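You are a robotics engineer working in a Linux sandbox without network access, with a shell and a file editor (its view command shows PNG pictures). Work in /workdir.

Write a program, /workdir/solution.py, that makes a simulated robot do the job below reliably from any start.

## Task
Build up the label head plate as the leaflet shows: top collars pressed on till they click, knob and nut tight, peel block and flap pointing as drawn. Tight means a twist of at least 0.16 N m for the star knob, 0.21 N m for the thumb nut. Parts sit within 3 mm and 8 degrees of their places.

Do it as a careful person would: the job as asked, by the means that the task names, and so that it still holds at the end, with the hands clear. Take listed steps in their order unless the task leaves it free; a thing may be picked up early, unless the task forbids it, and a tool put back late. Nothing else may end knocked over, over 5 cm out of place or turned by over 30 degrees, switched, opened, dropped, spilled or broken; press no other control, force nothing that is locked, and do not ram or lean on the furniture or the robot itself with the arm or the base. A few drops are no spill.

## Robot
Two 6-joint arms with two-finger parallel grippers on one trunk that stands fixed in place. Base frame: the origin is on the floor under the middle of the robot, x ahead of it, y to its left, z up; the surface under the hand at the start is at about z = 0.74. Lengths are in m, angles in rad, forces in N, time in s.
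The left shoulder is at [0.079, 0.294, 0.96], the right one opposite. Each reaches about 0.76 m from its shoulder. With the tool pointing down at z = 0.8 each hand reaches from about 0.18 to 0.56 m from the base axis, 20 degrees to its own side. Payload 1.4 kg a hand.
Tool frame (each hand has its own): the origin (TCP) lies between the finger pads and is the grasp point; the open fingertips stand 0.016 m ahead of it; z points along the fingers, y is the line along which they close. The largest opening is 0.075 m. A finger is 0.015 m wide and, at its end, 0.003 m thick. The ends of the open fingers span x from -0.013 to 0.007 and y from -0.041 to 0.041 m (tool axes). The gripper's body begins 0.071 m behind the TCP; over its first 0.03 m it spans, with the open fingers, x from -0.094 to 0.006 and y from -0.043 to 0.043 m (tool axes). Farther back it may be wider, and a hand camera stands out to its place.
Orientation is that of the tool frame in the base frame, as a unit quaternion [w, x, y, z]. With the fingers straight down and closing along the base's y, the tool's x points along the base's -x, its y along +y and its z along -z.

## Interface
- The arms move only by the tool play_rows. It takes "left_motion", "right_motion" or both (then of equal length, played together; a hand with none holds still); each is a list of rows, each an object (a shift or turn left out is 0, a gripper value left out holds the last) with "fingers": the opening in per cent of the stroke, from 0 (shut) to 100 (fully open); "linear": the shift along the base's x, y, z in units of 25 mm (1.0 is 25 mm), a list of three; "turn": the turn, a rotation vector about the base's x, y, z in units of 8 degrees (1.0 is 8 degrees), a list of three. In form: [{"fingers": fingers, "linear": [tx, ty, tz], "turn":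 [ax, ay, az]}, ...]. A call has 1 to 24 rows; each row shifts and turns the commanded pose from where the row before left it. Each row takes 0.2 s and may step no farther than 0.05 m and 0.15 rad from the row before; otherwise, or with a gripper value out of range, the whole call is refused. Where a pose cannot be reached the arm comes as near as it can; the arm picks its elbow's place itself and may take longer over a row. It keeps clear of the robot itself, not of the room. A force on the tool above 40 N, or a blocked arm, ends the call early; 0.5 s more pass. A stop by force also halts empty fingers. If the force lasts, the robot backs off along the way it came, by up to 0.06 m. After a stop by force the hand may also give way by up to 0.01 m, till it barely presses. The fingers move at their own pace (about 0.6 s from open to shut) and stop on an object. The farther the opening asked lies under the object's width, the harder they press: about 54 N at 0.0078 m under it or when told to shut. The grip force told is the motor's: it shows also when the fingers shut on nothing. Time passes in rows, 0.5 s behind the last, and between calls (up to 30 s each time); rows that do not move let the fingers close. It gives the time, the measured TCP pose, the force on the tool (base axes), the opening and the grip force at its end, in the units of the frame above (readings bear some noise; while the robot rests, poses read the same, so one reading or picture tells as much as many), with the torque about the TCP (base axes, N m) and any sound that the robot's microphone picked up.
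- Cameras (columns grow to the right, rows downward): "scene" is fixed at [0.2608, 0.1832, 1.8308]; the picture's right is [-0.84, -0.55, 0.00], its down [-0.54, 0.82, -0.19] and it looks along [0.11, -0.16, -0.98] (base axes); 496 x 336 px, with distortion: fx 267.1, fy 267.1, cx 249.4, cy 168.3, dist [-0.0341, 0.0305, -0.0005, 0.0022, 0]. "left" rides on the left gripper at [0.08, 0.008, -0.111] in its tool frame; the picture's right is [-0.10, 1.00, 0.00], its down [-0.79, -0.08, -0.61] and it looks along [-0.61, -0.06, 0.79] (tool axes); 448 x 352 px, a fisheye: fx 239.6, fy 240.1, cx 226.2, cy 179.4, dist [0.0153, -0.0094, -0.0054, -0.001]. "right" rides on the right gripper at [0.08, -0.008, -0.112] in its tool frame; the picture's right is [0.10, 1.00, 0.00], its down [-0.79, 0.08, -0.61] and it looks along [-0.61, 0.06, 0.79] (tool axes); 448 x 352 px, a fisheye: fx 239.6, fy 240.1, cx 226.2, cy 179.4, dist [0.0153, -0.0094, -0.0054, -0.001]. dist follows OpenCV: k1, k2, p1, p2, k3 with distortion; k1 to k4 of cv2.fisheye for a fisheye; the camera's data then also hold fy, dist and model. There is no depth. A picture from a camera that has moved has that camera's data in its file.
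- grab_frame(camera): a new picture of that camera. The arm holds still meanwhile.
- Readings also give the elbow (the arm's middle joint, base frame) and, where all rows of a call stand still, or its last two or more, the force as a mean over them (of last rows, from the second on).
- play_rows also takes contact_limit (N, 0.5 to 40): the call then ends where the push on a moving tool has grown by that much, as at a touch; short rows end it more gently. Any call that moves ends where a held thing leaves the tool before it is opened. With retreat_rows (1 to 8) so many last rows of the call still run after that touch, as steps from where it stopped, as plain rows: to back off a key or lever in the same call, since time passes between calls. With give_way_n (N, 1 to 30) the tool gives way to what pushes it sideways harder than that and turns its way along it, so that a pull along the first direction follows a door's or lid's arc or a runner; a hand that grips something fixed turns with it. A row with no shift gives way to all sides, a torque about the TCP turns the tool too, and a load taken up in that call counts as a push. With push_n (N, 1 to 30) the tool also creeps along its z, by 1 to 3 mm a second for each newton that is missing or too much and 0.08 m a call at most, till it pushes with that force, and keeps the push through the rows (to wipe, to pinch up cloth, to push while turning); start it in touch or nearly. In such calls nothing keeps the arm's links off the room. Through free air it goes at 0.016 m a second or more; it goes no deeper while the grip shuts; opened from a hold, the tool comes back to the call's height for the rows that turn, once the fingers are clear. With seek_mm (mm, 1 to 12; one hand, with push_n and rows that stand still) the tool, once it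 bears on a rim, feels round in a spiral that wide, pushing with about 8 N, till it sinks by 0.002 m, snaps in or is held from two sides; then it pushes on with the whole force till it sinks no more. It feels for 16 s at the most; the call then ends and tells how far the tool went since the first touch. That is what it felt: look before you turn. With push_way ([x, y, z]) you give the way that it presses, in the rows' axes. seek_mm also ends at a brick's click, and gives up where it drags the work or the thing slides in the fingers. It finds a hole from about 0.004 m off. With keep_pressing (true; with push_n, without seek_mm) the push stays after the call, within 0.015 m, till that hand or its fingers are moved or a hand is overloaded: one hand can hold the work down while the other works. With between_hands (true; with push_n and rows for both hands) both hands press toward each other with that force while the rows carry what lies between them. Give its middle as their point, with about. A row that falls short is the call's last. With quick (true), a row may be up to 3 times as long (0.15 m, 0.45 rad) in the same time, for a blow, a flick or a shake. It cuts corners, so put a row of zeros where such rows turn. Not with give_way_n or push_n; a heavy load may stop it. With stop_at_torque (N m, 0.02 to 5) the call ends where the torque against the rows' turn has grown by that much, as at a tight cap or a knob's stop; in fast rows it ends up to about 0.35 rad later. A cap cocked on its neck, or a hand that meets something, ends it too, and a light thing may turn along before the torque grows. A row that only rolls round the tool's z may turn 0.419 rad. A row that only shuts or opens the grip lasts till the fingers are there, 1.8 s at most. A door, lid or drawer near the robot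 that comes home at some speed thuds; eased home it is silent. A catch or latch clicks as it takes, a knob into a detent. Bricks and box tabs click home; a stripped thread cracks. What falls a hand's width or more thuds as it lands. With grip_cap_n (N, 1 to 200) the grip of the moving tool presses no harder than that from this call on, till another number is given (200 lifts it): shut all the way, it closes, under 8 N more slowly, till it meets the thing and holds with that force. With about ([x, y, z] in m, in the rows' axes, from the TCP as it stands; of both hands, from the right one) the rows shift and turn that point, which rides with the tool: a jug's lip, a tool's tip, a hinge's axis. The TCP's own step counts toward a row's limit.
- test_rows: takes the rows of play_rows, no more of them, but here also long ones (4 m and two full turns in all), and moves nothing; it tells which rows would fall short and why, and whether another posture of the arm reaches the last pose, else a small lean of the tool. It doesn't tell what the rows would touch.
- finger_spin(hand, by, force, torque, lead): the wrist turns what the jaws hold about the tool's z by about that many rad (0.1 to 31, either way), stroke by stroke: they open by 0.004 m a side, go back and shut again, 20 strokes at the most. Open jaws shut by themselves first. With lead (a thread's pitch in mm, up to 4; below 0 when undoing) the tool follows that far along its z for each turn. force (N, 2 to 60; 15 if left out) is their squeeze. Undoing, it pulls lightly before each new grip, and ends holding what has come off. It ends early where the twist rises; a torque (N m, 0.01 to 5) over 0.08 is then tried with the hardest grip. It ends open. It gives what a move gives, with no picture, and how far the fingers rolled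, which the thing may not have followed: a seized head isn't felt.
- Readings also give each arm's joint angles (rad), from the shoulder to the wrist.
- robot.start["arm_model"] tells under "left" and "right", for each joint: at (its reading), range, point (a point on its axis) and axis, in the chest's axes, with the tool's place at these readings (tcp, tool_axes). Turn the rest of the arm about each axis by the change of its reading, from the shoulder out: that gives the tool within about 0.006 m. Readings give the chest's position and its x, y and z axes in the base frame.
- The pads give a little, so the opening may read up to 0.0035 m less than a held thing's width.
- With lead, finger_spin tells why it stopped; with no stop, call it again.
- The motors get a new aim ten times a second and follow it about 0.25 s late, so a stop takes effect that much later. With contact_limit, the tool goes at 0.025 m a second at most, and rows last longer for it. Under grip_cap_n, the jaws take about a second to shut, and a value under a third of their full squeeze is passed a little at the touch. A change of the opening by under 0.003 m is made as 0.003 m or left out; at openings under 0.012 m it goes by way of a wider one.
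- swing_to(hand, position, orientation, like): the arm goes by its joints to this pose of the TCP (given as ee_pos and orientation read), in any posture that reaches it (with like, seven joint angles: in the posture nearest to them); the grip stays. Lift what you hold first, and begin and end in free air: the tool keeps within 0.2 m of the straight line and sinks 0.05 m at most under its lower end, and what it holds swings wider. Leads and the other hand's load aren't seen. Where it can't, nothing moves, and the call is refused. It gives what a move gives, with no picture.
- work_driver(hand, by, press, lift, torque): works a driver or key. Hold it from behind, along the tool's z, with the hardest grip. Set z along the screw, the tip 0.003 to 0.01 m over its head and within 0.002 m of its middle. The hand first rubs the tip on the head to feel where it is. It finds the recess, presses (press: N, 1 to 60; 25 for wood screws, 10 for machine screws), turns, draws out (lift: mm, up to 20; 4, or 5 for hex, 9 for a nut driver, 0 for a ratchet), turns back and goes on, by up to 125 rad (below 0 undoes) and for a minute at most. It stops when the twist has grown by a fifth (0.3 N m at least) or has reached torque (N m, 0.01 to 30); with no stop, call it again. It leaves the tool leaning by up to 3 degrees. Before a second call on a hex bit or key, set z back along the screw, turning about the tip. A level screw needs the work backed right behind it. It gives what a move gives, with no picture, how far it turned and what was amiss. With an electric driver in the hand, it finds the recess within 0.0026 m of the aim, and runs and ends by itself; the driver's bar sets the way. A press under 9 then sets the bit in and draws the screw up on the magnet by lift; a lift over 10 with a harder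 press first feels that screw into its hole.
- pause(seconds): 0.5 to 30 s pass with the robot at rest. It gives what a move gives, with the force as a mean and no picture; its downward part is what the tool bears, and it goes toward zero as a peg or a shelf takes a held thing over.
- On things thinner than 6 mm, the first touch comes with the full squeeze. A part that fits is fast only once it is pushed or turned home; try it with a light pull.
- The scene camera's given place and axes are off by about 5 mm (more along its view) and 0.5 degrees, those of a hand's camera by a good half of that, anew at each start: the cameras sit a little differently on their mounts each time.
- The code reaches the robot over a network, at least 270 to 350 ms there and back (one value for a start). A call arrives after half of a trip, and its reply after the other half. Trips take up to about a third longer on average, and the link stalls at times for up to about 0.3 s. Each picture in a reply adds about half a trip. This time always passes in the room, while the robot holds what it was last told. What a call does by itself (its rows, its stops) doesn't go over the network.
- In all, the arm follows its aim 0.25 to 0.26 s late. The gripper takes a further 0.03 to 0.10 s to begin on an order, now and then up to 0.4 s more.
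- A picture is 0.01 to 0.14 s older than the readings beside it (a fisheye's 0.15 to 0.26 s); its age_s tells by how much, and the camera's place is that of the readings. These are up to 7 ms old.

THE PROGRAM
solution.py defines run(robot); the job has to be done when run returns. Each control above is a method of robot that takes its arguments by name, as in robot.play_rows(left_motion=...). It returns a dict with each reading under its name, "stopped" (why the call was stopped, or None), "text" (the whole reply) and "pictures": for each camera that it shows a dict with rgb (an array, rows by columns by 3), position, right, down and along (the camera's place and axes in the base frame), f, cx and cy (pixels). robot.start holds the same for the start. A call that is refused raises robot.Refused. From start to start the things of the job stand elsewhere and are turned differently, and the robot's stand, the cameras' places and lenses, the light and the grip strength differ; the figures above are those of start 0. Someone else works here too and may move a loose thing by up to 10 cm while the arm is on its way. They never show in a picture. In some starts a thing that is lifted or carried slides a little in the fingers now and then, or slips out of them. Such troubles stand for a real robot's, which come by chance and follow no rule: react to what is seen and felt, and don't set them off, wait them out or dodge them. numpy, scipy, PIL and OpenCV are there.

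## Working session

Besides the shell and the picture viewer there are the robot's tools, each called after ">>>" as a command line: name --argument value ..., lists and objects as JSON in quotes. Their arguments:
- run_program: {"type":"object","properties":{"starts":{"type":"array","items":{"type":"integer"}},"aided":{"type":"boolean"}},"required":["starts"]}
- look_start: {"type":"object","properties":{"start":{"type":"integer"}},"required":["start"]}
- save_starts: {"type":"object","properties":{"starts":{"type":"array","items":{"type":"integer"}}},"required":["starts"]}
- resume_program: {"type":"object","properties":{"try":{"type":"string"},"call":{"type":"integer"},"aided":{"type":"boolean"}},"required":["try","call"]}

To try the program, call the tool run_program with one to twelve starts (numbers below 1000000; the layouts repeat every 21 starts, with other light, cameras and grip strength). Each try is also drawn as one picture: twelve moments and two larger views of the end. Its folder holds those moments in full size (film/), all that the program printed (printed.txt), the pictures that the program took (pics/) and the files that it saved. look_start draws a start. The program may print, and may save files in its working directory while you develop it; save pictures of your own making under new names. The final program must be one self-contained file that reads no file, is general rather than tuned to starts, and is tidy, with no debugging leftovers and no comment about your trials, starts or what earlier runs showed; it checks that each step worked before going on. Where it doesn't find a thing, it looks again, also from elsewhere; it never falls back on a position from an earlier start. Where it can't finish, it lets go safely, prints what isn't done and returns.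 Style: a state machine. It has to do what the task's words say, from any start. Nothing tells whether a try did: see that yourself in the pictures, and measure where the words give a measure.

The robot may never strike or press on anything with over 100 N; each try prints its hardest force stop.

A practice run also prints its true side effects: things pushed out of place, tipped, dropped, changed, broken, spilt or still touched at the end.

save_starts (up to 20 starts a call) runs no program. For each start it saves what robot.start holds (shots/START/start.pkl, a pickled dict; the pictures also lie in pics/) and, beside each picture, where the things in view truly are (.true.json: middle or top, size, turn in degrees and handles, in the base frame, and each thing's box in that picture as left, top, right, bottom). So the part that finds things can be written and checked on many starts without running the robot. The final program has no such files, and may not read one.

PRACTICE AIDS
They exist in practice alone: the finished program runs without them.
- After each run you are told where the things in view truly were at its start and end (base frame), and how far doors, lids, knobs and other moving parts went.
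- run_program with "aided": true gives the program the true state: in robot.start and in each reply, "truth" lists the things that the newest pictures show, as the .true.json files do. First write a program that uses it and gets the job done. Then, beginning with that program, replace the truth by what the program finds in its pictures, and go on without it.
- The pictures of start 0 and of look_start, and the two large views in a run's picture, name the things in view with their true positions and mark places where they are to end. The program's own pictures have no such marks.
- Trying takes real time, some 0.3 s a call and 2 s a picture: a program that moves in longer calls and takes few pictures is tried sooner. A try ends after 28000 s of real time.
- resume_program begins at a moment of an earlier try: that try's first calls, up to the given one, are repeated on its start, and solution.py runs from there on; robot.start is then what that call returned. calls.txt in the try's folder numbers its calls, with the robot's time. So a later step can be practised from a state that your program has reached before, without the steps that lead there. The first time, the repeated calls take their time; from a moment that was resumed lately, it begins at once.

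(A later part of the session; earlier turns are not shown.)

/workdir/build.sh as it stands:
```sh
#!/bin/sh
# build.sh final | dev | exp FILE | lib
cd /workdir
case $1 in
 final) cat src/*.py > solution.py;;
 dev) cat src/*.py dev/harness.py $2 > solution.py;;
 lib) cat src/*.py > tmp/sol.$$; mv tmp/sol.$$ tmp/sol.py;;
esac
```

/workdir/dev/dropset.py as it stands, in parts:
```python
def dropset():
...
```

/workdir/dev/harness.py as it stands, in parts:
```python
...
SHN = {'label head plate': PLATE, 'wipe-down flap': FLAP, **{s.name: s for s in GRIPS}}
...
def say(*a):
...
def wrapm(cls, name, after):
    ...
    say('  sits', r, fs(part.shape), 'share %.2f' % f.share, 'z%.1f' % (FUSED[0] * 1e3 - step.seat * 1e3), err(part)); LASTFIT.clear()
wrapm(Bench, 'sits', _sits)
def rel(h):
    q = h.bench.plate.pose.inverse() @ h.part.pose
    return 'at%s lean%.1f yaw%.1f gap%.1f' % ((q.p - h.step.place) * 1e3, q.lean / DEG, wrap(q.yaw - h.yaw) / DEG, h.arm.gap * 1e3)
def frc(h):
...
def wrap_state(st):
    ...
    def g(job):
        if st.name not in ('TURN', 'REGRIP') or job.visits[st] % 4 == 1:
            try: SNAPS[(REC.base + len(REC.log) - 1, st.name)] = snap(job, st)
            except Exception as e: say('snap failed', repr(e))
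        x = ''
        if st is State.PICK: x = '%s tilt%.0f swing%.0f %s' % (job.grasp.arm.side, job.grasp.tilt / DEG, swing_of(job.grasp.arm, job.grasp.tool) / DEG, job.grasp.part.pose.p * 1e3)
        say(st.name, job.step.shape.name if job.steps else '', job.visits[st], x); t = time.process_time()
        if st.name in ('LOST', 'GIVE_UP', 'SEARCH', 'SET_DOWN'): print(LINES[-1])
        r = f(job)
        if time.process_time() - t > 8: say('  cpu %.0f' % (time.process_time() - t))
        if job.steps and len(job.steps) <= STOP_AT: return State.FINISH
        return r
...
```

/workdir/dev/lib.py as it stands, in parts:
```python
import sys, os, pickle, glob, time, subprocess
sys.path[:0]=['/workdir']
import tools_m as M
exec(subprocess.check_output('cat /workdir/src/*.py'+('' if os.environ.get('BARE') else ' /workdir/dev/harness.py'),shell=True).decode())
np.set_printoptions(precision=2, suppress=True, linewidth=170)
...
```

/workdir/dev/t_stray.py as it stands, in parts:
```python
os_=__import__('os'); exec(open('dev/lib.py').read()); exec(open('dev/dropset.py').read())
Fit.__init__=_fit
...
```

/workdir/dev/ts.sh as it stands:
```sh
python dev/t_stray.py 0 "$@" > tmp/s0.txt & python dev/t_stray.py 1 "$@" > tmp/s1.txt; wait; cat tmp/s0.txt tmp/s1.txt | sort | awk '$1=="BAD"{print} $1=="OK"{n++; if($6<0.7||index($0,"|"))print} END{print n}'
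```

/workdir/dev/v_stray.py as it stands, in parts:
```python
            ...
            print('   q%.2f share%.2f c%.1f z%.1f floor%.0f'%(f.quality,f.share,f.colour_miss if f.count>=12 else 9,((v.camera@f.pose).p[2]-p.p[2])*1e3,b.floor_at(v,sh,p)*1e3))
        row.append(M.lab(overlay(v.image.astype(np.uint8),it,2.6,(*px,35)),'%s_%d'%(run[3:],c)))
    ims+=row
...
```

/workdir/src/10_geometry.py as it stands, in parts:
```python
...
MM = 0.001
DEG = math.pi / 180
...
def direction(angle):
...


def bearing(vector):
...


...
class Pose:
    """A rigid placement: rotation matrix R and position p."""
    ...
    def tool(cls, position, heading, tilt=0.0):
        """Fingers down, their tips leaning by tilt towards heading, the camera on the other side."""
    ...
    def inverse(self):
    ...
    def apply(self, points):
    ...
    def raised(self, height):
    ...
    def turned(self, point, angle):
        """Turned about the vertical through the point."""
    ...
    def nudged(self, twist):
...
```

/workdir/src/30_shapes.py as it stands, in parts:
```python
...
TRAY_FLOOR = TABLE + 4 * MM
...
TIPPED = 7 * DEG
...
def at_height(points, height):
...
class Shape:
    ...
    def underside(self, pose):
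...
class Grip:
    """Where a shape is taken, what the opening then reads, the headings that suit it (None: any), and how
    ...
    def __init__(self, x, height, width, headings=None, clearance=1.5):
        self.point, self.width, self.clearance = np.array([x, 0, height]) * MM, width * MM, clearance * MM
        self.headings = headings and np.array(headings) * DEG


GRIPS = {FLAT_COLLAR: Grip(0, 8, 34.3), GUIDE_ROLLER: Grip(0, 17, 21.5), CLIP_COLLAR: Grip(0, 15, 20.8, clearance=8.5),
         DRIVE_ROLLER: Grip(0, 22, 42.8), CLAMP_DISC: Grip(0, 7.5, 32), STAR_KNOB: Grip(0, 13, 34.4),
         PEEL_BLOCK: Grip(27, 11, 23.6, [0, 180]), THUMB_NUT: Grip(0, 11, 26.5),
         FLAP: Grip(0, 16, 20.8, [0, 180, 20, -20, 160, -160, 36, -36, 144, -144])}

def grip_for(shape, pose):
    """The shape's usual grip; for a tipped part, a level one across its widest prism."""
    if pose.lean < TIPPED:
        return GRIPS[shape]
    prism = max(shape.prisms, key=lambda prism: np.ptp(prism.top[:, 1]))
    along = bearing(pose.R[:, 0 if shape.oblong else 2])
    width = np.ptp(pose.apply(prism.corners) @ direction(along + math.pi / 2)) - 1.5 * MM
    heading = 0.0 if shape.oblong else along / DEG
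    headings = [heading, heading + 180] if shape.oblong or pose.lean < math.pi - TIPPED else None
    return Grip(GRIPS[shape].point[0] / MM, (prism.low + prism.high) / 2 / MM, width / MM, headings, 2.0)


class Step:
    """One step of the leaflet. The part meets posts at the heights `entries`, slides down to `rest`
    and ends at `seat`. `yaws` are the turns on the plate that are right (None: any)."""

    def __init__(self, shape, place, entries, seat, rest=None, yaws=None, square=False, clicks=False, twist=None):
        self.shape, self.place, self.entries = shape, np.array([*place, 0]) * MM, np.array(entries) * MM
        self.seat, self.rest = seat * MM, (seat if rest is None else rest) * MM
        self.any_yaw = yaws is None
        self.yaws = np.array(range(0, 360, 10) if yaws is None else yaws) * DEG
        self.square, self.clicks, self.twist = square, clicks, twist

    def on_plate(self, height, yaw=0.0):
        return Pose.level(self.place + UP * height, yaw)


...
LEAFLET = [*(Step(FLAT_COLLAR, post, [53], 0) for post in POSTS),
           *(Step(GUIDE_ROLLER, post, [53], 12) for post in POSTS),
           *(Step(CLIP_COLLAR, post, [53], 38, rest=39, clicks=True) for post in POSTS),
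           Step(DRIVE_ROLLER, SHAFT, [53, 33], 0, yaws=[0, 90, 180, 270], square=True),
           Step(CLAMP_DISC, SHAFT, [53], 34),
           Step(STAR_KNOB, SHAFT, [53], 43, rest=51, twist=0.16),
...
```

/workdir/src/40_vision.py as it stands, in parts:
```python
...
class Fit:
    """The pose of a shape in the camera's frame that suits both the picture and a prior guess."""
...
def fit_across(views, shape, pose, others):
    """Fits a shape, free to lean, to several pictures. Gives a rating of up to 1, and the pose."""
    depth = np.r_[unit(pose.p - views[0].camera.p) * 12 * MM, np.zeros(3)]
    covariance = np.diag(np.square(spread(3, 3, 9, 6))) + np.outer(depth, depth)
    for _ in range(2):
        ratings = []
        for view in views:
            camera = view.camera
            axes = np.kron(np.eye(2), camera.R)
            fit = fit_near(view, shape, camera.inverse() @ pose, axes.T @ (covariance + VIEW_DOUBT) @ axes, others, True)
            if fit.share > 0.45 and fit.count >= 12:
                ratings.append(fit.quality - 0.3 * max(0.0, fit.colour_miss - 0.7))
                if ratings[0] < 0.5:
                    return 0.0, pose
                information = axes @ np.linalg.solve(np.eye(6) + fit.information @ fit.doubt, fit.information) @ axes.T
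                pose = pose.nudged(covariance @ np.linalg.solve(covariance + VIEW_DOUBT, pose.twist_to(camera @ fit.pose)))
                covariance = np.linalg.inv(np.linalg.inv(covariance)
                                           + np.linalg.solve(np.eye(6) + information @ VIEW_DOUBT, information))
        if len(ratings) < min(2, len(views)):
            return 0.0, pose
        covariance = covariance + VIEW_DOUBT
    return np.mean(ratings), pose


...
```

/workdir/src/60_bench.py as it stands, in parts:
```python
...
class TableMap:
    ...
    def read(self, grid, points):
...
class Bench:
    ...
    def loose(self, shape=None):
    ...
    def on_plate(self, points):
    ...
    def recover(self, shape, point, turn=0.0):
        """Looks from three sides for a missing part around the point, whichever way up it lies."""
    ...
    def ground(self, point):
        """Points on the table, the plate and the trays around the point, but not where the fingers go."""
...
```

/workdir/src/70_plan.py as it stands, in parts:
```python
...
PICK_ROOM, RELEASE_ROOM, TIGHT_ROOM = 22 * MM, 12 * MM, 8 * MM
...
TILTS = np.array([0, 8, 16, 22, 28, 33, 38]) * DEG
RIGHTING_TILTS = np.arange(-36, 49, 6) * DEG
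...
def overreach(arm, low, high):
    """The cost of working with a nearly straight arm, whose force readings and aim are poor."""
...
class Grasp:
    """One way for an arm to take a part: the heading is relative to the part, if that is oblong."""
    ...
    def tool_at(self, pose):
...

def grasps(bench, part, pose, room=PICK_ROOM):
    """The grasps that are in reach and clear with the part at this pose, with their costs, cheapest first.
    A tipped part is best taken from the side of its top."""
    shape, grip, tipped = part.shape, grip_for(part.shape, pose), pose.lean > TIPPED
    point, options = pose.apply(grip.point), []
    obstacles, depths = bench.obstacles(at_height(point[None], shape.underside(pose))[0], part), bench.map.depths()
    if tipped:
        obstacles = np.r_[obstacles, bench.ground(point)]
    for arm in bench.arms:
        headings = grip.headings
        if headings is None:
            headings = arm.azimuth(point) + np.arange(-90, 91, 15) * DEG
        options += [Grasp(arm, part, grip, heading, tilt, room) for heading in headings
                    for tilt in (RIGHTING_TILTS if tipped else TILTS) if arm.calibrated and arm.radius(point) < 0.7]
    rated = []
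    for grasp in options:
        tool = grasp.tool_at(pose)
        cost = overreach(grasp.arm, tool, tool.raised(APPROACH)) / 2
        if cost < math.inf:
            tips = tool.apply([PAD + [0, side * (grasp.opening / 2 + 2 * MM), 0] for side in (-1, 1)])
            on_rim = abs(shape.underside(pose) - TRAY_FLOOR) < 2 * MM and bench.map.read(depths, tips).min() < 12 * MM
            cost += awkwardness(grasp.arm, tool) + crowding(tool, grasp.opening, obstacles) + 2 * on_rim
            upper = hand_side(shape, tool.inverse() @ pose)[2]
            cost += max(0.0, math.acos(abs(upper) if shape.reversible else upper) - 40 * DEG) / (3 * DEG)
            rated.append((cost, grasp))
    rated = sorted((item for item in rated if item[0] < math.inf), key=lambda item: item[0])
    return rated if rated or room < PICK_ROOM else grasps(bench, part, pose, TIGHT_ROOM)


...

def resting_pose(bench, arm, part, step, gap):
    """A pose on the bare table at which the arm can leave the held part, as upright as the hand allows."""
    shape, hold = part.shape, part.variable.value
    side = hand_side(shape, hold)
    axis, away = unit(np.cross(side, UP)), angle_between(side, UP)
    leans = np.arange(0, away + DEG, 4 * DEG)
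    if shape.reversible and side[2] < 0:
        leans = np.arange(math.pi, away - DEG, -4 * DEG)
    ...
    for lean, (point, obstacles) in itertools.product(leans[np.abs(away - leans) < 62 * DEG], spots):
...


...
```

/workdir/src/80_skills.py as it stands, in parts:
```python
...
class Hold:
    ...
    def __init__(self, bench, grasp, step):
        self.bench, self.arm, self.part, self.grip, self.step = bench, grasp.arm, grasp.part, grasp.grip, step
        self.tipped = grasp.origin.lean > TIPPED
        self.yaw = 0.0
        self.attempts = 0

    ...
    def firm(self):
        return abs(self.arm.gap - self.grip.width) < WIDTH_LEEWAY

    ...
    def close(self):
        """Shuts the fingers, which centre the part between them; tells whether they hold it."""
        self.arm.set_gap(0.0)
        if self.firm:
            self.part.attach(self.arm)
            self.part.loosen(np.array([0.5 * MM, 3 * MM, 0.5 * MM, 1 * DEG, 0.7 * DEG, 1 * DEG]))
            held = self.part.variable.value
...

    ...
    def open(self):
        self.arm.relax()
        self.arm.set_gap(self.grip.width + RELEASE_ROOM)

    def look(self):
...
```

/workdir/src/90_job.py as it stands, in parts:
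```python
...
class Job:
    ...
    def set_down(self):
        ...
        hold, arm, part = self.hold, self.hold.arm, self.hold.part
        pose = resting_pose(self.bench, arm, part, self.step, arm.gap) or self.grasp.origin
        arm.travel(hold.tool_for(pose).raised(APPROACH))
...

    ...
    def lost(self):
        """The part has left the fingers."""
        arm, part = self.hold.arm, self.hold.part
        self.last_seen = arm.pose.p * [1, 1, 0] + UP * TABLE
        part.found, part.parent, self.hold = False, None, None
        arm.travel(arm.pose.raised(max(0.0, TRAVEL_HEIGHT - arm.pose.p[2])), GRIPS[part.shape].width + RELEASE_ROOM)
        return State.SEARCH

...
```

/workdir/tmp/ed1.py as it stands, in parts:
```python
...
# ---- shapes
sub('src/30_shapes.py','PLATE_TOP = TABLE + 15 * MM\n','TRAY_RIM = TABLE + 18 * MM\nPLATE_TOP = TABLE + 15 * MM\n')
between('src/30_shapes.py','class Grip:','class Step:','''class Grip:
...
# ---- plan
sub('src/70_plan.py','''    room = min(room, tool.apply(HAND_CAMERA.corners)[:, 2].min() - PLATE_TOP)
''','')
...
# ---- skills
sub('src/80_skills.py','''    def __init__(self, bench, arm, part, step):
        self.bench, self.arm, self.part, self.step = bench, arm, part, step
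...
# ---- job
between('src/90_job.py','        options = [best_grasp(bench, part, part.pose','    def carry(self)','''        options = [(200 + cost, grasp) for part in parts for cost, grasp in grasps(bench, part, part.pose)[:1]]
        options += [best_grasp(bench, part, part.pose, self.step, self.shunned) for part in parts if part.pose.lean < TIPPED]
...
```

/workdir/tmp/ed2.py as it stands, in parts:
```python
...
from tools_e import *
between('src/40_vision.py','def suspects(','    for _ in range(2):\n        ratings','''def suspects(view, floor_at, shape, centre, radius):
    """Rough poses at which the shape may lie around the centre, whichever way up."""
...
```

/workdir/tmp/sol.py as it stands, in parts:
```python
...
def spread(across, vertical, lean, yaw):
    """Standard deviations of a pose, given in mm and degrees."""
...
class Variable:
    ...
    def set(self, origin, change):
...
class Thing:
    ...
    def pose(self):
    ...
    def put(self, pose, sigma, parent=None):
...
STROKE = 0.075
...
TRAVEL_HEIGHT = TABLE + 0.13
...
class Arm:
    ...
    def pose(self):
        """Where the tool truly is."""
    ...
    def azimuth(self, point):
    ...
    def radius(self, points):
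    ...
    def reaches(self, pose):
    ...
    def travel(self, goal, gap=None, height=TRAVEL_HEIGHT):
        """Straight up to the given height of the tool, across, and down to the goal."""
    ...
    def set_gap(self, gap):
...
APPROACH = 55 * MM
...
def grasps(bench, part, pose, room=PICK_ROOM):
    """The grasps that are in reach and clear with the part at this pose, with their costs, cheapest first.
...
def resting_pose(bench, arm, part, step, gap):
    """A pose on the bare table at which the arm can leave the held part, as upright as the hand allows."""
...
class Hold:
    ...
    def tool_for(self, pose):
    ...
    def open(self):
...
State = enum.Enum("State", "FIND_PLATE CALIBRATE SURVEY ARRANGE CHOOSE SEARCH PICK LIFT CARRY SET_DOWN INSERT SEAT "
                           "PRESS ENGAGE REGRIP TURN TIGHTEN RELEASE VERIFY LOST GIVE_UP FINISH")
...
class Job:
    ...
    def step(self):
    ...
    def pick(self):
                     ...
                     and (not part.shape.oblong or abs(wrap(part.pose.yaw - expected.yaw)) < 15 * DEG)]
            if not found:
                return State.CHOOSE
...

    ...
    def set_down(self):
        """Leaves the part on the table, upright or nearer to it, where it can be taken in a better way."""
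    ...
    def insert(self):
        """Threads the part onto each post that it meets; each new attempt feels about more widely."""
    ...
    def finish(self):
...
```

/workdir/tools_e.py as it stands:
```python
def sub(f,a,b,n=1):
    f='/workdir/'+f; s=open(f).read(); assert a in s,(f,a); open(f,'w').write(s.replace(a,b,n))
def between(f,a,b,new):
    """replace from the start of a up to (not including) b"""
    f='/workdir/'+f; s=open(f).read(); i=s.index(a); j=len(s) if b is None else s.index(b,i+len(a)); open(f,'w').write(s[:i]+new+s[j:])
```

```bash
cd /workdir && cat > tmp/ed3.py <<'E'
import sys; sys.path.insert(0,'/workdir')
from tools_e import *
sub('src/40_vision.py','''    """Fits a shape, free to lean, to several pictures. Gives a rating of up to 1, and the pose."""
''','''    """Fits a shape to several pictures, free to lean unless it is level. Gives a rating of about 1, and the pose."""
    level = abs(pose.R[2, 2]) > 0.9999
''')
sub('src/40_vision.py','np.diag(np.square(spread(3, 3, 9, 6)))','np.diag(np.square(spread(3, 3, 0.1 if level else 9, 6)))')
sub('src/40_vision.py','@ axes, others, True)','@ axes, others, not level)')
sub('src/40_vision.py','    return np.mean(ratings), pose','    return np.mean(ratings) + 0.06 * level, pose')
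sub('dev/harness.py',"wrapm(Bench, 'sits', _sits)","""wrapm(Bench, 'sits', _sits)
def _strays(b, r, views, shape, c, rad):
    LASTFIT.clear(); say('  strays', len(views), ' '.join('%.2f%s l%.0f' % (q, p.apply(shape.middle) * 1e3, p.lean / DEG) for q, p in r[:2]))
wrapm(Bench, 'strays', _strays)""")
E
python tmp/ed3.py; sh dev/ts.sh | cut -c1-70 | grep -v '^OK.*| 0\.[56]'
cat > dev/e_rec.py <<'E'
ORDER = [3, 6, 11, 13, 14, 12, 9, 0, 10]
def main(r):
    job = Job(r); b = job.bench; st = State.FIND_PLATE
    while st is not State.CHOOSE: job.visits[st] += 1; st = getattr(job, st.name.lower())()
    rng = np.random.default_rng(int(abs(b.plate.pose.p[0]) * 1e5))
    def things(): return r.grab_frame(camera='scene')['truth']
    def until_carry(st):
        while st not in (State.CARRY, State.SEAT, State.GIVE_UP):
            job.visits[st] += 1
            if job.visits[st] > (5 if st is State.SEARCH else 8): return False
            st = getattr(job, st.name.lower())()
        return st is not State.GIVE_UP
    def nearest(p): return min((x for x in things() if SHN.get(x['name']) is job.step.shape), key=lambda x: np.linalg.norm(x['centre'] - p), default=None)
    for k in ORDER:
        job.steps = [LEAFLET[k]]; job.hold = job.last_seen = None; job.visits.clear(); job.shunned = []
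        if not until_carry(State.CHOOSE): continue
        h = job.hold; arm = h.arm; home = job.grasp.origin
        goal = b.plate.pose.apply(job.step.place); start = arm.pose
        for _ in range(80):
            p = start.p + (goal - start.p) * rng.uniform(0.15, 0.95); p[2] = TRAVEL_HEIGHT - 0.01
            t = Pose(start.R, p).turned(p, arm.azimuth(p) - arm.azimuth(start.p))
            t = t.nudged(np.r_[0, 0, 0, direction(rng.uniform(0, 6.3)) * rng.uniform(35, 60) * DEG])
            if arm.reaches(t) and arm.radius(p) < 0.5: break
        else: t = start.raised(TRAVEL_HEIGHT - start.p[2])
        arm.travel(t); at = arm.pose.p
        arm.set_gap(STROKE); r.pause(seconds=1.0); x = nearest(at); t0 = r.t; job.visits.clear()
        say('DROP', job.step.shape.name, 'from', at * 1e3, 'to', x and np.array(x['centre']) * 1e3, 'tilt', x and x['tilt'], 'on plate', x and bool(b.on_plate(np.array(x['centre']))))
        ok = until_carry(State.LOST); x = nearest(job.hold.arm.pose.p) if ok else None
        say('RESULT', job.step.shape.name, ok, x and x['tilt'], 'time', round(r.t - t0), 'setdowns', job.visits[State.SET_DOWN], 'searches', job.visits[State.SEARCH])
        if job.hold:
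            keep_ = resting_pose; globals()['resting_pose'] = lambda *a: None; job.grasp.origin = home
            if job.hold.tool_for(home) and job.hold.arm.reaches(job.hold.tool_for(home).raised(APPROACH)): job.set_down(); globals()['resting_pose'] = keep_
            else: globals()['resting_pose'] = keep_; job.set_down()
    job.steps = []; job.finish()
E
sed -i "s/        if st.name in ('LOST', 'GIVE_UP', 'SEARCH', 'SET_DOWN'): print(LINES\[-1\])/        if st.name in ('GIVE_UP',) or (st.name == 'LOST' and not globals().get('ORDER')): print(LINES[-1])/" dev/harness.py; ./build.sh dev dev/e_rec.py
cat > dev/t_right.py <<'E'
# offline: plan the pick and the set-down for each dropped part
exec(open('dev/lib.py').read()); exec(open('dev/dropset.py').read())
Fit.__init__=_fit
for n,(run,c,job,sh,x,V,aim,tilted,off) in enumerate(dropset()):
    if len(V)<3 or x['tilt']==0 or n%2!=int(sys.argv[1]): continue
    b=job.bench; it=iter(V[:3]); b.look_at=lambda *a:next(it); b.take_stock=lambda *a:0
    old=set(b.loose(sh))
    if not b.recover(sh,aim): print(run,c,sh.name,'not found'); continue
    part=[p for p in b.loose(sh) if p not in old][0]; t0=time.time(); G=grasps(b,part,part.pose); t1=time.time()
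    s='%s %d %s %d est%.0f r%.2f'%(run[3:],c,sh.name[:5],x['tilt'],part.pose.lean/DEG,min(a.radius(part.pose.p) for a in b.arms))
    if not G: print(s,'NO GRASP'); continue
    g=G[0][1]; s+=' tilt%.0f w%.0f open%.0f cost%.0f'%(g.tilt/DEG,g.grip.width*1e3,g.opening*1e3,G[0][0])
    part.put(g.tool.inverse()@part.pose,np.zeros(6),g.arm); P=resting_pose(b,g.arm,part,job.step,g.grip.width)
    print(s,'-> lean',P and round(P.lean/DEG),'%.1fs %.1fs'%(t1-t0,time.time()-t1),flush=True)
E
(python dev/t_right.py 0 > tmp/s0.txt & python dev/t_right.py 1 > tmp/s1.txt; wait; cat tmp/s0.txt tmp/s1.txt | sort -k3)
```

```text
BAD 10 242 flap 45 - | 0.59 d5 l79 9s
BAD 11 167 star  148 - | 0.80 d9 l29 8s
BAD 11 409 guide 90 -  5s
BAD 13 196 thumb 155 - | 0.85 d6 l26 9s
BAD 2 225 thumb 156 - | 0.69 d7 l26 7s
BAD 5 165 star  0 -  5s
OK  10 146 clip- 180 1.02 d2.3 l0 | 0.80 d5 l163 9s
OK  10 211 thumb 0 0.89 d1.6 l0 | 0.81 d1 l16 7s
OK  10 337 flat  34 0.95 d0.3 l3 | 0.80 d1 l14 8s
OK  11 195 thumb 0 0.91 d1.3 l0 | 0.71 d2 l27 6s
OK  11 226 flap 0 1.05 d0.8 l0 | 0.75 d4 l17 9s
OK  11 259 peel  90 0.89 d1.3 l2 | 0.73 d3 l70 21s
OK  13 259 peel  6 0.87 d1.6 l0 | 0.78 d1 l175 30s
OK  13 320 flat  25 0.96 d1.8 l1 | 0.79 d3 l0 8s
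OK  2 198 star  180 0.73 d3.9 l7 | 0.70 d7 l0 8s
OK  2 406 guide 0 1.01 d1.5 l0 | 0.70 d3 l16 4s
OK  5 230 flap 90 0.65 d1.4 l0  6s
OK  9 199 thumb 0 0.67 d3.9 l0  7s
60
2 372 clamp 180 est0 r0.43 tilt0 w32 open54 cost0 -> lean 0 0.1s 0.1s
10 429 clip- 117 est118 r0.51 NO GRASP
5 393 clip- 118 est120 r0.46 NO GRASP
10 146 clip- 180 est180 r0.36 tilt48 w35 open57 cost34 -> lean 88 0.5s 0.7s
13 131 clip- 20 est18 r0.47 tilt0 w35 open57 cost4 -> lean 0 0.1s 0.8s
9 381 clip- 95 est94 r0.52 tilt48 w35 open57 cost5 -> lean 8 0.0s 1.2s
10 307 drive 90 est88 r0.41 tilt48 w43 open65 cost7 -> lean 180 0.0s 0.2s
2 315 drive 90 est90 r0.23 tilt-36 w43 open65 cost7 -> lean 0 0.0s 0.2s
9 284 drive 90 est90 r0.40 tilt48 w43 open65 cost6 -> lean None 0.0s 37.4s
5 292 drive 90 est90 r0.42 tilt48 w43 open65 cost9 -> lean 180 0.1s 0.2s
10 242 flap 45 est79 r0.38 NO GRASP
13 227 flap 90 est86 r0.67 NO GRASP
9 227 flap 90 est89 r0.69 NO GRASP
2 256 flap 90 est90 r0.31 tilt0 w25 open47 cost18 -> lean 40 0.0s 0.6s
5 230 flap 90 est90 r0.48 tilt18 w25 open47 cost20 -> lean 36 0.0s 0.6s
11 318 flat  180 est0 r0.47 tilt8 w34 open56 cost2 -> lean 0 0.1s 0.6s
9 313 flat  20 est19 r0.43 tilt0 w35 open57 cost1 -> lean 0 0.1s 0.2s
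13 320 flat  25 est26 r0.38 tilt0 w35 open57 cost2 -> lean 0 0.0s 0.9s
10 337 flat  34 est31 r0.38 tilt0 w35 open57 cost0 -> lean 0 0.1s 0.2s
5 322 flat  90 est90 r0.49 tilt36 w35 open57 cost9 -> lean 16 0.0s 1.5s
2 127 guide 180 est0 r0.61 tilt33 w22 open44 cost3 -> lean 0 0.0s 0.6s
11 409 guide 90 est0 r0.56 tilt28 w22 open44 cost2 -> lean 0 0.1s 0.2s
13 432 guide 90 est0 r0.56 tilt28 w22 open44 cost2 -> lean 0 0.1s 1.2s
10 115 guide 90 est89 r0.37 tilt42 w22 open44 cost8 -> lean 4 0.1s 0.3s
10 374 guide 90 est89 r0.40 tilt48 w22 open44 cost4 -> lean 0 0.1s 0.3s
9 106 guide 90 est89 r0.44 tilt48 w22 open44 cost5 -> lean 0 0.0s 0.2s
5 356 guide 90 est89 r0.51 NO GRASP
9 259 peel  5 est0 r0.45 tilt0 w24 open46 cost1 -> lean 0 0.0s 0.2s
13 259 peel  6 est0 r0.50 tilt16 w24 open46 cost2 -> lean 0 0.0s 0.2s
2 287 peel  90 est79 r0.36 tilt0 w21 open43 cost15 -> lean 24 0.0s 0.3s
10 276 peel  90 est89 r0.28 tilt0 w17 open39 cost17 -> lean 36 0.0s 0.4s
11 259 peel  90 est92 r0.48 tilt48 w17 open39 cost22 -> lean 60 0.0s 0.4s
5 263 peel  90 est98 r0.41 tilt0 w20 open42 cost20 -> lean 44 0.0s 0.3s
11 167 star  148 est29 r0.39 tilt0 w35 open57 cost2 -> lean 0 0.1s 0.2s
2 198 star  180 est173 r0.50 tilt48 w35 open57 cost33 -> lean 84 0.2s 0.9s
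10 181 star  33 est30 r0.36 tilt0 w35 open57 cost4 -> lean 0 0.1s 0.2s
13 196 thumb 155 est26 r0.58 tilt36 w26 open48 cost3 -> lean None 0.0s 11.4s
2 225 thumb 156 est26 r0.42 tilt0 w26 open48 cost1 -> lean 0 0.1s 0.3s
5 196 thumb 90 est90 r0.53 tilt48 w26 open48 cost5 -> lean 0 0.0s 0.4s
```

```bash
cd /workdir && python dev/v_stray.py 10_429 5_393 5_356 10_242 > /dev/null; sed -i 's/it,2.6,(\*px,35)/it,1.3,(*px,70)/' dev/v_stray.py;  python dev/v_stray.py 10_429 5_393 5_356 10_242 | cut -c1-60
```

```text
28_5 356 guide roller 90 [0.74, 0.77] suspects [39, 41] [[(3
28_5 393 clip-on collar 118 [0.733, 0.784] suspects [42, 41]
28_10 242 flap 45 [0.737, 0.779] suspects [42, 42] [[(7, 0),
28_10 429 clip-on collar 117 [0.734, 0.782] suspects [38, 41
```

View /workdir/tmp/a.png

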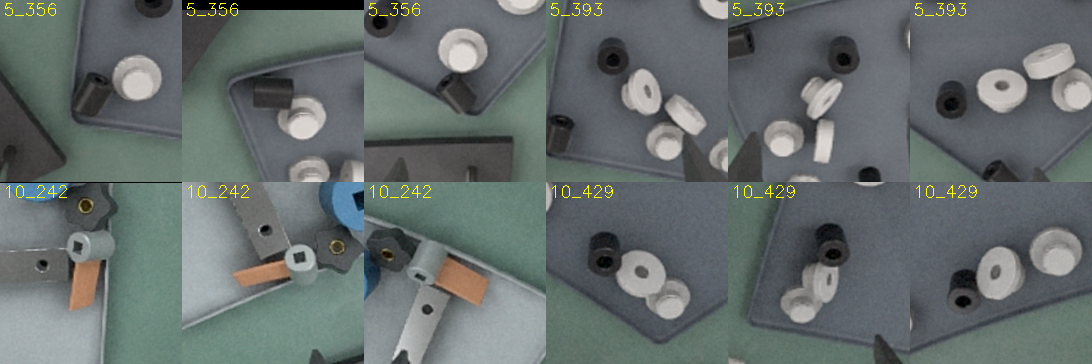

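```bash
cd /workdir && cat > tmp/ed4.py <<'E'
import sys; sys.path.insert(0,'/workdir')
from tools_e import *
between('src/30_shapes.py','def grip_for(','class Step:','''def tipped_grip(shape, pose, skew):
    """A level grip across the widest prism of a tipped part, turned from square by `skew` degrees."""
    prism = max(shape.prisms, key=lambda prism: np.ptp(prism.top[:, 1]))
    heading = skew + bearing(pose.R[:, 0 if shape.oblong else 2]) / DEG
    closing = direction((heading + 90) * DEG) @ pose.R
    heading -= pose.yaw / DEG * shape.oblong
    spans = shape.corners @ closing
    grip = Grip(GRIPS[shape].point[0] / MM, (prism.low + prism.high) / 2 / MM, np.ptp(spans) / MM - 1.5,
                [heading, heading + 180] if shape.oblong or pose.lean < math.pi - TIPPED else None, 2.0)
    grip.point += closing * ((spans.min() + spans.max()) / 2 - grip.point @ closing)
    return grip


''')
between('src/70_plan.py','def grasps(','    rated = []\n    for grasp in options','''def grasps(bench, part, pose, cramped=False):
    """The grasps that are in reach and clear with the part at this pose, with their costs, cheapest first.
    A tipped part is best taken from the side of its top."""
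    shape, tipped, options = part.shape, pose.lean > TIPPED, []
    point = at_height(pose.apply([shape.middle]), shape.underside(pose))[0]
    obstacles, depths, grips = bench.obstacles(point, part), bench.map.depths(), {0: GRIPS[shape]}
    if tipped:
        obstacles = np.r_[obstacles, bench.ground(point)]
        grips = {skew: tipped_grip(shape, pose, skew) for skew in (range(-75, 91, 15) if cramped else [0])}
    for arm, (skew, grip) in itertools.product(bench.arms, grips.items()):
        headings = grip.headings
        if headings is None:
            headings = arm.azimuth(point) + np.arange(-90, 91, 15) * DEG
        if arm.calibrated and arm.radius(point) < 0.7 and grip.width + TIGHT_ROOM < STROKE:
            options += [(abs(skew) / 5, Grasp(arm, part, grip, heading, tilt, TIGHT_ROOM if cramped else PICK_ROOM))
                        for heading in headings for tilt in (RIGHTING_TILTS if tipped else TILTS)]
''')
sub('src/70_plan.py','''    for grasp in options:
        tool = grasp.tool_at(pose)
        cost = overreach(''','''    for cost, grasp in options:
        tool = grasp.tool_at(pose)
        cost += overreach(''')
sub('src/70_plan.py','abs(shape.underside(pose) - TRAY_FLOOR) < 2 * MM','abs(point[2] - TRAY_FLOOR) < 2 * MM')
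sub('src/70_plan.py','return rated if rated or room < PICK_ROOM else grasps(bench, part, pose, TIGHT_ROOM)','return rated if rated or cramped else grasps(bench, part, pose, True)')
sub('src/70_plan.py','''def resting_pose(bench, arm, part, step, gap):
    """A pose on the bare table at which the arm can leave the held part, as upright as the hand allows."""
    shape, hold = part.shape, part.variable.value
''','''def resting_pose(bench, arm, part, step, gap, tipped):
    """A pose on the bare table at which the arm can leave the held part, as upright as the hand allows."""
    shape, hold = part.shape, part.variable.value
''')
sub('src/70_plan.py','''        if cost < math.inf:
            return pose
''','''        if pose and (tipped or cost < math.inf):
            return pose
''')
sub('src/90_job.py','self.step, arm.gap) or','self.step, arm.gap, hold.tipped) or')
sub('src/80_skills.py','''        self.tipped = grasp.origin.lean > TIPPED
''','''        self.tipped, self.width = grasp.origin.lean > TIPPED, grasp.grip.width
''')
s=open('src/80_skills.py').read().replace('self.grip.width','self.width'); open('src/80_skills.py','w').write(s)
sub('src/80_skills.py','''        self.arm.set_gap(0.0)
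        if self.firm:''','''        self.arm.set_gap(0.0)
        if self.tipped and self.arm.gap > 5 * MM:
            self.width = self.arm.gap
        if self.firm:''')
sub('src/90_job.py','GRIPS[part.shape].width + RELEASE_ROOM)\n        return State.SEARCH','width + RELEASE_ROOM)\n        return State.SEARCH')
sub('src/90_job.py','arm, part = self.hold.arm, self.hold.part\n        self.last_seen','arm, part, width = self.hold.arm, self.hold.part, self.hold.width\n        self.last_seen')
sub('dev/t_right.py','g.grip.width)','g.grip.width,True)')
sub('dev/t_right.py',"if len(V)<3 or x['tilt']==0 or","if len(V)<3 or x['tilt']==0 or (sys.argv[2:] and '%s_%d'%(run[3:],c) not in sys.argv[2:]) or")
E
python tmp/ed4.py; A="10_429 5_393 5_356 10_242 9_284 13_196 10_276 10_146 2_256"; (python dev/t_right.py 0 $A > tmp/s0.txt & python dev/t_right.py 1 $A > tmp/s1.txt; wait; cat tmp/s0.txt tmp/s1.txt | sort -k3); ./build.sh dev dev/e_rec.py
```

```text
10 429 clip- 117 est118 r0.51 tilt12 w33 open41 cost42 -> lean 68 0.4s 0.2s
5 393 clip- 118 est120 r0.46 tilt36 w33 open41 cost32 -> lean 56 0.4s 2.1s
10 146 clip- 180 est180 r0.36 tilt48 w35 open57 cost34 -> lean 88 0.6s 1.0s
9 284 drive 90 est90 r0.40 tilt48 w43 open65 cost6 -> lean 180 0.0s 0.2s
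10 242 flap 45 est79 r0.38 tilt42 w64 open72 cost20 -> lean 4 0.6s 0.5s
2 256 flap 90 est90 r0.31 tilt0 w25 open47 cost18 -> lean 40 0.1s 0.7s
5 356 guide 90 est89 r0.51 tilt30 w28 open36 cost16 -> lean 20 0.4s 2.0s
10 276 peel  90 est89 r0.28 tilt0 w17 open39 cost17 -> lean 36 0.0s 0.4s
13 196 thumb 155 est26 r0.58 tilt36 w26 open48 cost3 -> lean 0 0.0s 0.2s
```

>>> run_program --starts '[2,5,9,10]' --aided true

```text
start 2: the program ran to its end; ended at 2730 s after 1040 calls; force stops 1, the hardest at 40 N; side effects: none; picture: runs/029_start2/film.png
truly, at the start (base frame, m): label head plate middle [0.424, -0.135, 0.774], turned -139.0 degrees; flat collar middle [0.456, 0.263, 0.75], turned -107.0 degrees; guide roller middle [0.522, 0.243, 0.757], turned -107.0 degrees; flat collar middle [0.438, 0.199, 0.75], turned -107.0 degrees; guide roller middle [0.503, 0.18, 0.757], turned -107.0 degrees; flat collar middle [0.419, 0.136, 0.75], turned -107.0 degrees; guide roller middle [0.484, 0.117, 0.757], turned -107.0 degrees; drive roller middle [0.453, -0.375, 0.761], turned -114.0 degrees; clamp disc middle [0.427, -0.436, 0.748], turned -114.0 degrees; peel block middle [0.501, -0.435, 0.753], turned -114.0 degrees; wipe-down flap middle [0.565, -0.453, 0.757], turned -114.0 degrees; clip-on collar middle [0.587, 0.224, 0.753], turned -17.0 degrees; clip-on collar middle [0.568, 0.161, 0.753], turned -17.0 degrees; clip-on collar middle [0.549, 0.097, 0.753], turned -17.0 degrees; star knob middle [0.402, -0.492, 0.753], turned -24.0 degrees; thumb nut middle [0.521, -0.549, 0.752], turned -24.0 degrees
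truly, at the end (base frame, m): label head plate middle [0.347, -0.089, 0.774], turned -94.0 degrees; flat collar middle [0.408, 0.335, 0.75], turned -101.0 degrees; guide roller middle [0.436, 0.352, 0.757], turned -31.0 degrees; flat collar middle [0.366, 0.333, 0.75], turned -116.0 degrees; guide roller middle [0.429, 0.413, 0.752], turned -177.0 degrees; flat collar middle [0.403, 0.298, 0.75], turned -102.0 degrees; guide roller middle [0.59, 0.252, 0.757], turned 103.0 degrees; drive roller middle [0.454, -0.372, 0.761], turned -116.0 degrees; clamp disc middle [0.427, -0.436, 0.748], turned 126.0 degrees; peel block middle [0.295, -0.456, 0.749], turned 175.0 degrees; wipe-down flap middle [0.296, -0.573, 0.753], turned -180.0 degrees; clip-on collar middle [0.506, 0.388, 0.753], turned 15.0 degrees; clip-on collar middle [0.498, 0.051, 0.749], turned 5.0 degrees; clip-on collar middle [0.546, 0.326, 0.753], turned 18.0 degrees; star knob middle [0.402, -0.496, 0.753], turned -96.0 degrees; thumb nut middle [0.473, -0.274, 0.748], turned 77.0 degrees
calls 1041 pics 498 t 2730.2 real 2004

start 5: the program ran to its end; ended at 1771 s after 768 calls; force stops 0; side effects: none; picture: runs/029_start5/film.png
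truly, at the start (base frame, m): label head plate middle [0.52, -0.035, 0.774], turned -82.0 degrees; flat collar middle [0.472, 0.381, 0.75], turned -118.0 degrees; guide roller middle [0.532, 0.349, 0.757], turned -118.0 degrees; flat collar middle [0.441, 0.322, 0.75], turned -118.0 degrees; guide roller middle [0.501, 0.291, 0.757], turned -118.0 degrees; flat collar middle [0.41, 0.264, 0.75], turned -118.0 degrees; guide roller middle [0.47, 0.232, 0.757], turned -118.0 degrees; drive roller middle [0.437, -0.291, 0.761], turned -83.0 degrees; clamp disc middle [0.444, -0.357, 0.748], turned -83.0 degrees; peel block middle [0.509, -0.319, 0.753], turned -83.0 degrees; wipe-down flap middle [0.573, -0.302, 0.757], turned -83.0 degrees; clip-on collar middle [0.592, 0.317, 0.753], turned -28.0 degrees; clip-on collar middle [0.561, 0.259, 0.753], turned -28.0 degrees; clip-on collar middle [0.53, 0.2, 0.753], turned -28.0 degrees; star knob middle [0.452, -0.419, 0.753], turned 7.0 degrees; thumb nut middle [0.583, -0.407, 0.752], turned 7.0 degrees
truly, at the end (base frame, m): label head plate middle [0.349, 0.002, 0.774], turned -84.0 degrees; flat collar middle [0.43, 0.233, 0.75], turned -119.0 degrees; guide roller middle [0.532, 0.349, 0.757], turned -118.0 degrees; flat collar middle [0.475, 0.383, 0.75], turned -120.0 degrees; guide roller middle [0.453, 0.259, 0.757], turned -172.0 degrees; flat collar middle [0.41, 0.265, 0.75], turned -118.0 degrees; guide roller middle [0.502, 0.293, 0.757], turned -116.0 degrees; drive roller middle [0.434, -0.294, 0.761], turned -85.0 degrees; clamp disc middle [0.447, -0.355, 0.748], turned -51.0 degrees; peel block middle [0.367, 0.501, 0.749], turned -30.0 degrees; wipe-down flap middle [0.371, -0.497, 0.753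], turned -180.0 degrees; clip-on collar middle [0.592, 0.317, 0.753], turned -28.0 degrees; clip-on collar middle [0.561, 0.259, 0.753], turned -28.0 degrees; clip-on collar middle [0.395, 0.402, 0.749], turned -38.0 degrees; star knob middle [0.453, -0.419, 0.753], turned 7.0 degrees; thumb nut middle [0.396, -0.196, 0.748], turned 91.0 degrees
calls 769 pics 371 t 1770.4 real 1223

start 9: the program ran to its end; ended at 2140 s after 903 calls; force stops 0; side effects: none; picture: runs/029_start9/film.png
truly, at the start (base frame, m): label head plate middle [0.573, 0.031, 0.774], turned -11.0 degrees; flat collar middle [0.502, 0.375, 0.75], turned -101.0 degrees; guide roller middle [0.568, 0.361, 0.757], turned -101.0 degrees; flat collar middle [0.489, 0.31, 0.75], turned -101.0 degrees; guide roller middle [0.555, 0.296, 0.757], turned -101.0 degrees; flat collar middle [0.475, 0.245, 0.75], turned -101.0 degrees; guide roller middle [0.542, 0.232, 0.757], turned -101.0 degrees; drive roller middle [0.44, -0.281, 0.761], turned -57.0 degrees; clamp disc middle [0.476, -0.337, 0.748], turned -57.0 degrees; peel block middle [0.517, -0.275, 0.753], turned -57.0 degrees; wipe-down flap middle [0.568, -0.231, 0.757], turned -57.0 degrees; clip-on collar middle [0.635, 0.348, 0.753], turned -11.0 degrees; clip-on collar middle [0.622, 0.283, 0.753], turned -11.0 degrees; clip-on collar middle [0.609, 0.218, 0.753], turned -11.0 degrees; star knob middle [0.509, -0.389, 0.753], turned 33.0 degrees; thumb nut middle [0.623, -0.321, 0.752], turned 33.0 degrees
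truly, at the end (base frame, m): label head plate middle [0.347, 0.036, 0.774], turned -81.0 degrees; flat collar middle [0.558, 0.399, 0.75], turned -45.0 degrees; guide roller middle [0.588, 0.391, 0.757], turned -85.0 degrees; flat collar middle [0.5, 0.324, 0.75], turned 85.0 degrees; guide roller middle [0.651, 0.353, 0.757], turned -98.0 degrees; flat collar middle [0.622, 0.351, 0.75], turned -127.0 degrees; guide roller middle [0.461, 0.171, 0.753], turned 2.0 degrees; drive roller middle [0.464, -0.295, 0.761], turned -43.0 degrees; clamp disc middle [0.476, -0.335, 0.753], turned 180.0 degrees; peel block middle [0.297, -0.198, 0.749], turned -120.0 degrees; wipe-down flap middle [0.579, -0.209, 0.757], turned -39.0 degrees; clip-on collar middle [0.66, 0.381, 0.753], turned -15.0 degrees; clip-on collar middle [0.648, 0.324, 0.753], turned -14.0 degrees; clip-on collar middle [0.439, 0.392, 0.749], turned -123.0 degrees; star knob middle [0.575, -0.382, 0.753], turned -32.0 degrees; thumb nut middle [0.403, -0.154, 0.751], turned -10.0 degrees
calls 904 pics 421 t 2139.7 real 1510

start 10: the program ran to its end; ended at 2494 s after 1089 calls; force stops 0; side effects: none; picture: runs/029_start10/film.png
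truly, at the start (base frame, m): label head plate middle [0.334, -0.187, 0.774], turned -15.0 degrees; flat collar middle [0.408, 0.176, 0.75], turned -76.0 degrees; guide roller middle [0.474, 0.193, 0.757], turned -76.0 degrees; flat collar middle [0.424, 0.112, 0.75], turned -76.0 degrees; guide roller middle [0.49, 0.129, 0.757], turned -76.0 degrees; flat collar middle [0.441, 0.048, 0.75], turned -76.0 degrees; guide roller middle [0.507, 0.065, 0.757], turned -76.0 degrees; drive roller middle [0.356, -0.431, 0.761], turned -101.0 degrees; clamp disc middle [0.343, -0.496, 0.748], turned -101.0 degrees; peel block middle [0.416, -0.479, 0.753], turned -101.0 degrees; wipe-down flap middle [0.482, -0.483, 0.757], turned -101.0 degrees; clip-on collar middle [0.54, 0.21, 0.753], turned 14.0 degrees; clip-on collar middle [0.556, 0.146, 0.753], turned 14.0 degrees; clip-on collar middle [0.573, 0.082, 0.753], turned 14.0 degrees; star knob middle [0.331, -0.556, 0.753], turned -11.0 degrees; thumb nut middle [0.46, -0.586, 0.752], turned -11.0 degrees
truly, at the end (base frame, m): label head plate middle [0.358, -0.102, 0.774], turned -57.0 degrees; flat collar middle [0.415, 0.184, 0.75], turned -74.0 degrees; guide roller middle [0.5, 0.14, 0.757], turned -83.0 degrees; flat collar middle [0.433, 0.121, 0.75], turned -128.0 degrees; guide roller middle [0.419, 0.069, 0.757], turned -85.0 degrees; flat collar middle [0.431, -0.345, 0.746], turned 169.0 degrees; guide roller middle [0.516, 0.075, 0.757], turned -75.0 degrees; drive roller middle [0.357, -0.43, 0.761], turned -100.0 degrees; clamp disc middle [0.257, -0.697, 0.757], turned 80.0 degrees; peel block middle [0.276, 0.165, 0.749], turned 179.0 degrees; wipe-down flap middle [0.276, -0.375, 0.747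], turned -16.0 degrees; clip-on collar middle [0.376, 0.286, 0.749], turned 102.0 degrees; clip-on collar middle [0.564, 0.156, 0.753], turned 16.0 degrees; clip-on collar middle [0.581, 0.093, 0.753], turned 15.0 degrees; star knob middle [0.332, -0.561, 0.753], turned 61.0 degrees; thumb nut middle [0.434, -0.283, 0.748], turned 42.0 degrees
calls 1090 pics 529 t 2493.9 real 1741
```

```bash
cd /workdir && for s in 2 5 9 10; do echo == $s; grep -E "DROP|RESULT|STOPPED|Error" runs/029_start$s/trace.txt | sed 's/from \[[^]]*\]//; s/  */ /g' | awk '/DROP/{printf "%s", $0; next} /RESULT/{sub(/.*RESULT/,""); print " =>" $0; next} {printf " !%s", substr($0,1,50)}'; done
```

```text
== 2
 190 450 DROP guide roller to [484. 117. 757.] tilt 0 on plate False => guide roller True 1 time 144 setdowns 1 searches 2
 273 639 DROP clip-on collar to [530. 284. 753.] tilt 0 on plate False ! 293 689 STOPPED stopped in row 1 (left hand): the => clip-on collar True 0 time 53 setdowns 0 searches 1
 318 743 DROP star knob to [ 577. -230. 758.] tilt 90 on plate False => star knob True 1 time 674 setdowns 1 searches 3
 547 1463 DROP thumb nut to [ 466. -438. 756.] tilt 47 on plate False => thumb nut True 1 time 121 setdowns 1 searches 2
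 621 1631 DROP flap to [ 391. -288. 753.] tilt 0 on plate False => flap True 0 time 58 setdowns 0 searches 1
 673 1744 DROP peel block to [ 346. -188. 764.] tilt 180 on plate True => peel block False None time 424 setdowns 5 searches 6
 828 2202 DROP drive roller to [ 423. -267. 757.] tilt 0 on plate False => drive roller True 1 time 51 setdowns 0 searches 1
 912 2420 DROP flat collar to [385. 262. 755.] tilt 17 on plate False => flat collar True 2 time 122 setdowns 1 searches 2
 989 2598 DROP clamp disc to [ 433. -244. 753.] tilt 148 on plate False => clamp disc True 179 time 112 setdowns 1 searches 2
== 5
 ! 94 233 STOPPED stopped in row 12 (left hand): the ! 97 240 STOPPED stopped in row 21 (left hand): the 154 367 DROP guide roller to [470. 232. 757.] tilt 0 on plate False => guide roller True 0 time 47 setdowns 0 searches 1
 199 458 DROP clip-on collar to [510. 204. 753.] tilt 0 on plate False => clip-on collar True 1 time 57 setdowns 0 searches 1
 246 564 DROP star knob to [ 466. -269. 757.] tilt 36 on plate False => star knob True 1 time 111 setdowns 1 searches 2
 318 722 DROP thumb nut to [ 378. -172. 748.] tilt 180 on plate False => thumb nut True 180 time 56 setdowns 0 searches 1
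 368 828 DROP flap to [ 541. -281. 751.] tilt 90 on plate False => flap True 179 time 127 setdowns 1 searches 2
 451 1008 DROP peel block to [ 434. -176. 759.] tilt 89 on plate False => peel block True 0 time 343 setdowns 3 searches 4
 605 1409 DROP drive roller to [ 464. -176. 762.] tilt 90 on plate False => drive roller True 179 time 125 setdowns 1 searches 2
 689 1590 DROP flat collar to [430. 233. 750.] tilt 0 on plate False => flat collar True 1 time 53 setdowns 0 searches 1
 736 1696 DROP clamp disc to [ 437. -103. 759.] tilt 0 on plate True => clamp disc True 0 time 52 setdowns 0 searches 1
== 9
 ! 169 389 STOPPED stopped in row 13 (left hand): th ! 172 395 STOPPED stopped in row 19 (left hand): th 232 530 DROP guide roller to [411. 216. 752.] tilt 90 on plate False => guide roller True 1 time 123 setdowns 1 searches 2
 305 693 DROP clip-on collar to [430. 165. 749.] tilt 0 on plate False => clip-on collar True 1 time 54 setdowns 0 searches 1
 352 803 DROP star knob to [ 471. -119. 749.] tilt 0 on plate False => star knob True 1 time 50 setdowns 0 searches 1
 393 900 DROP thumb nut to [397. -69. 767.] tilt 47 on plate True => thumb nut True 46 time 71 setdowns 0 searches 1
 445 1017 DROP flap to [ 552. -229. 757.] tilt 0 on plate False => flap True 1 time 60 setdowns 0 searches 1
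 497 1126 DROP peel block to [388. -85. 767.] tilt 90 on plate True => peel block False None time 393 setdowns 3 searches 6
 660 1550 DROP drive roller to [ 445. -128. 757.] tilt 0 on plate False => drive roller True 1 time 51 setdowns 0 searches 1
 702 1654 DROP flat collar to [450. 251. 755.] tilt 162 on plate False => flat collar True 179 time 248 setdowns 3 searches 4
 830 1954 DROP clamp disc to [ 506. -157. 744.] tilt 180 on plate False => clamp disc True 179 time 163 setdowns 0 searches 3
== 10
 ! 126 300 STOPPED stopped in row 11 (left hand): th 217 480 DROP guide roller to [420. 64. 757.] tilt 0 on plate False => guide roller True 1 time 53 setdowns 0 searches 1
 266 580 DROP clip-on collar to [448. 88. 760.] tilt 25 on plate False => clip-on collar True 1 time 115 setdowns 1 searches 2
 342 744 DROP star knob to [ 293. -401. 749.] tilt 0 on plate False => star knob True 1 time 49 setdowns 0 searches 1
 390 838 DROP thumb nut to [ 362. -282. 756.] tilt 132 on plate False => thumb nut True 127 time 52 setdowns 0 searches 1
 439 937 DROP flap to [ 530. -244. 747.] tilt 90 on plate False => flap False None time 337 setdowns 5 searches 6
 605 1309 DROP peel block to [ 398. -339. 749.] tilt 180 on plate False => peel block False None time 449 setdowns 5 searches 6
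 783 1796 DROP drive roller to [ 450. -190. 772.] tilt 0 on plate True => drive roller True 1 time 50 setdowns 0 searches 1
 834 1902 DROP flat collar to [425. 31. 755.] tilt 19 on plate False => flat collar True 0 time 122 setdowns 1 searches 2
 917 2079 DROP clamp disc to [ 267. -644. 757.] tilt 90 on plate False => clamp disc False None time 408 setdowns 5 searches 6
```

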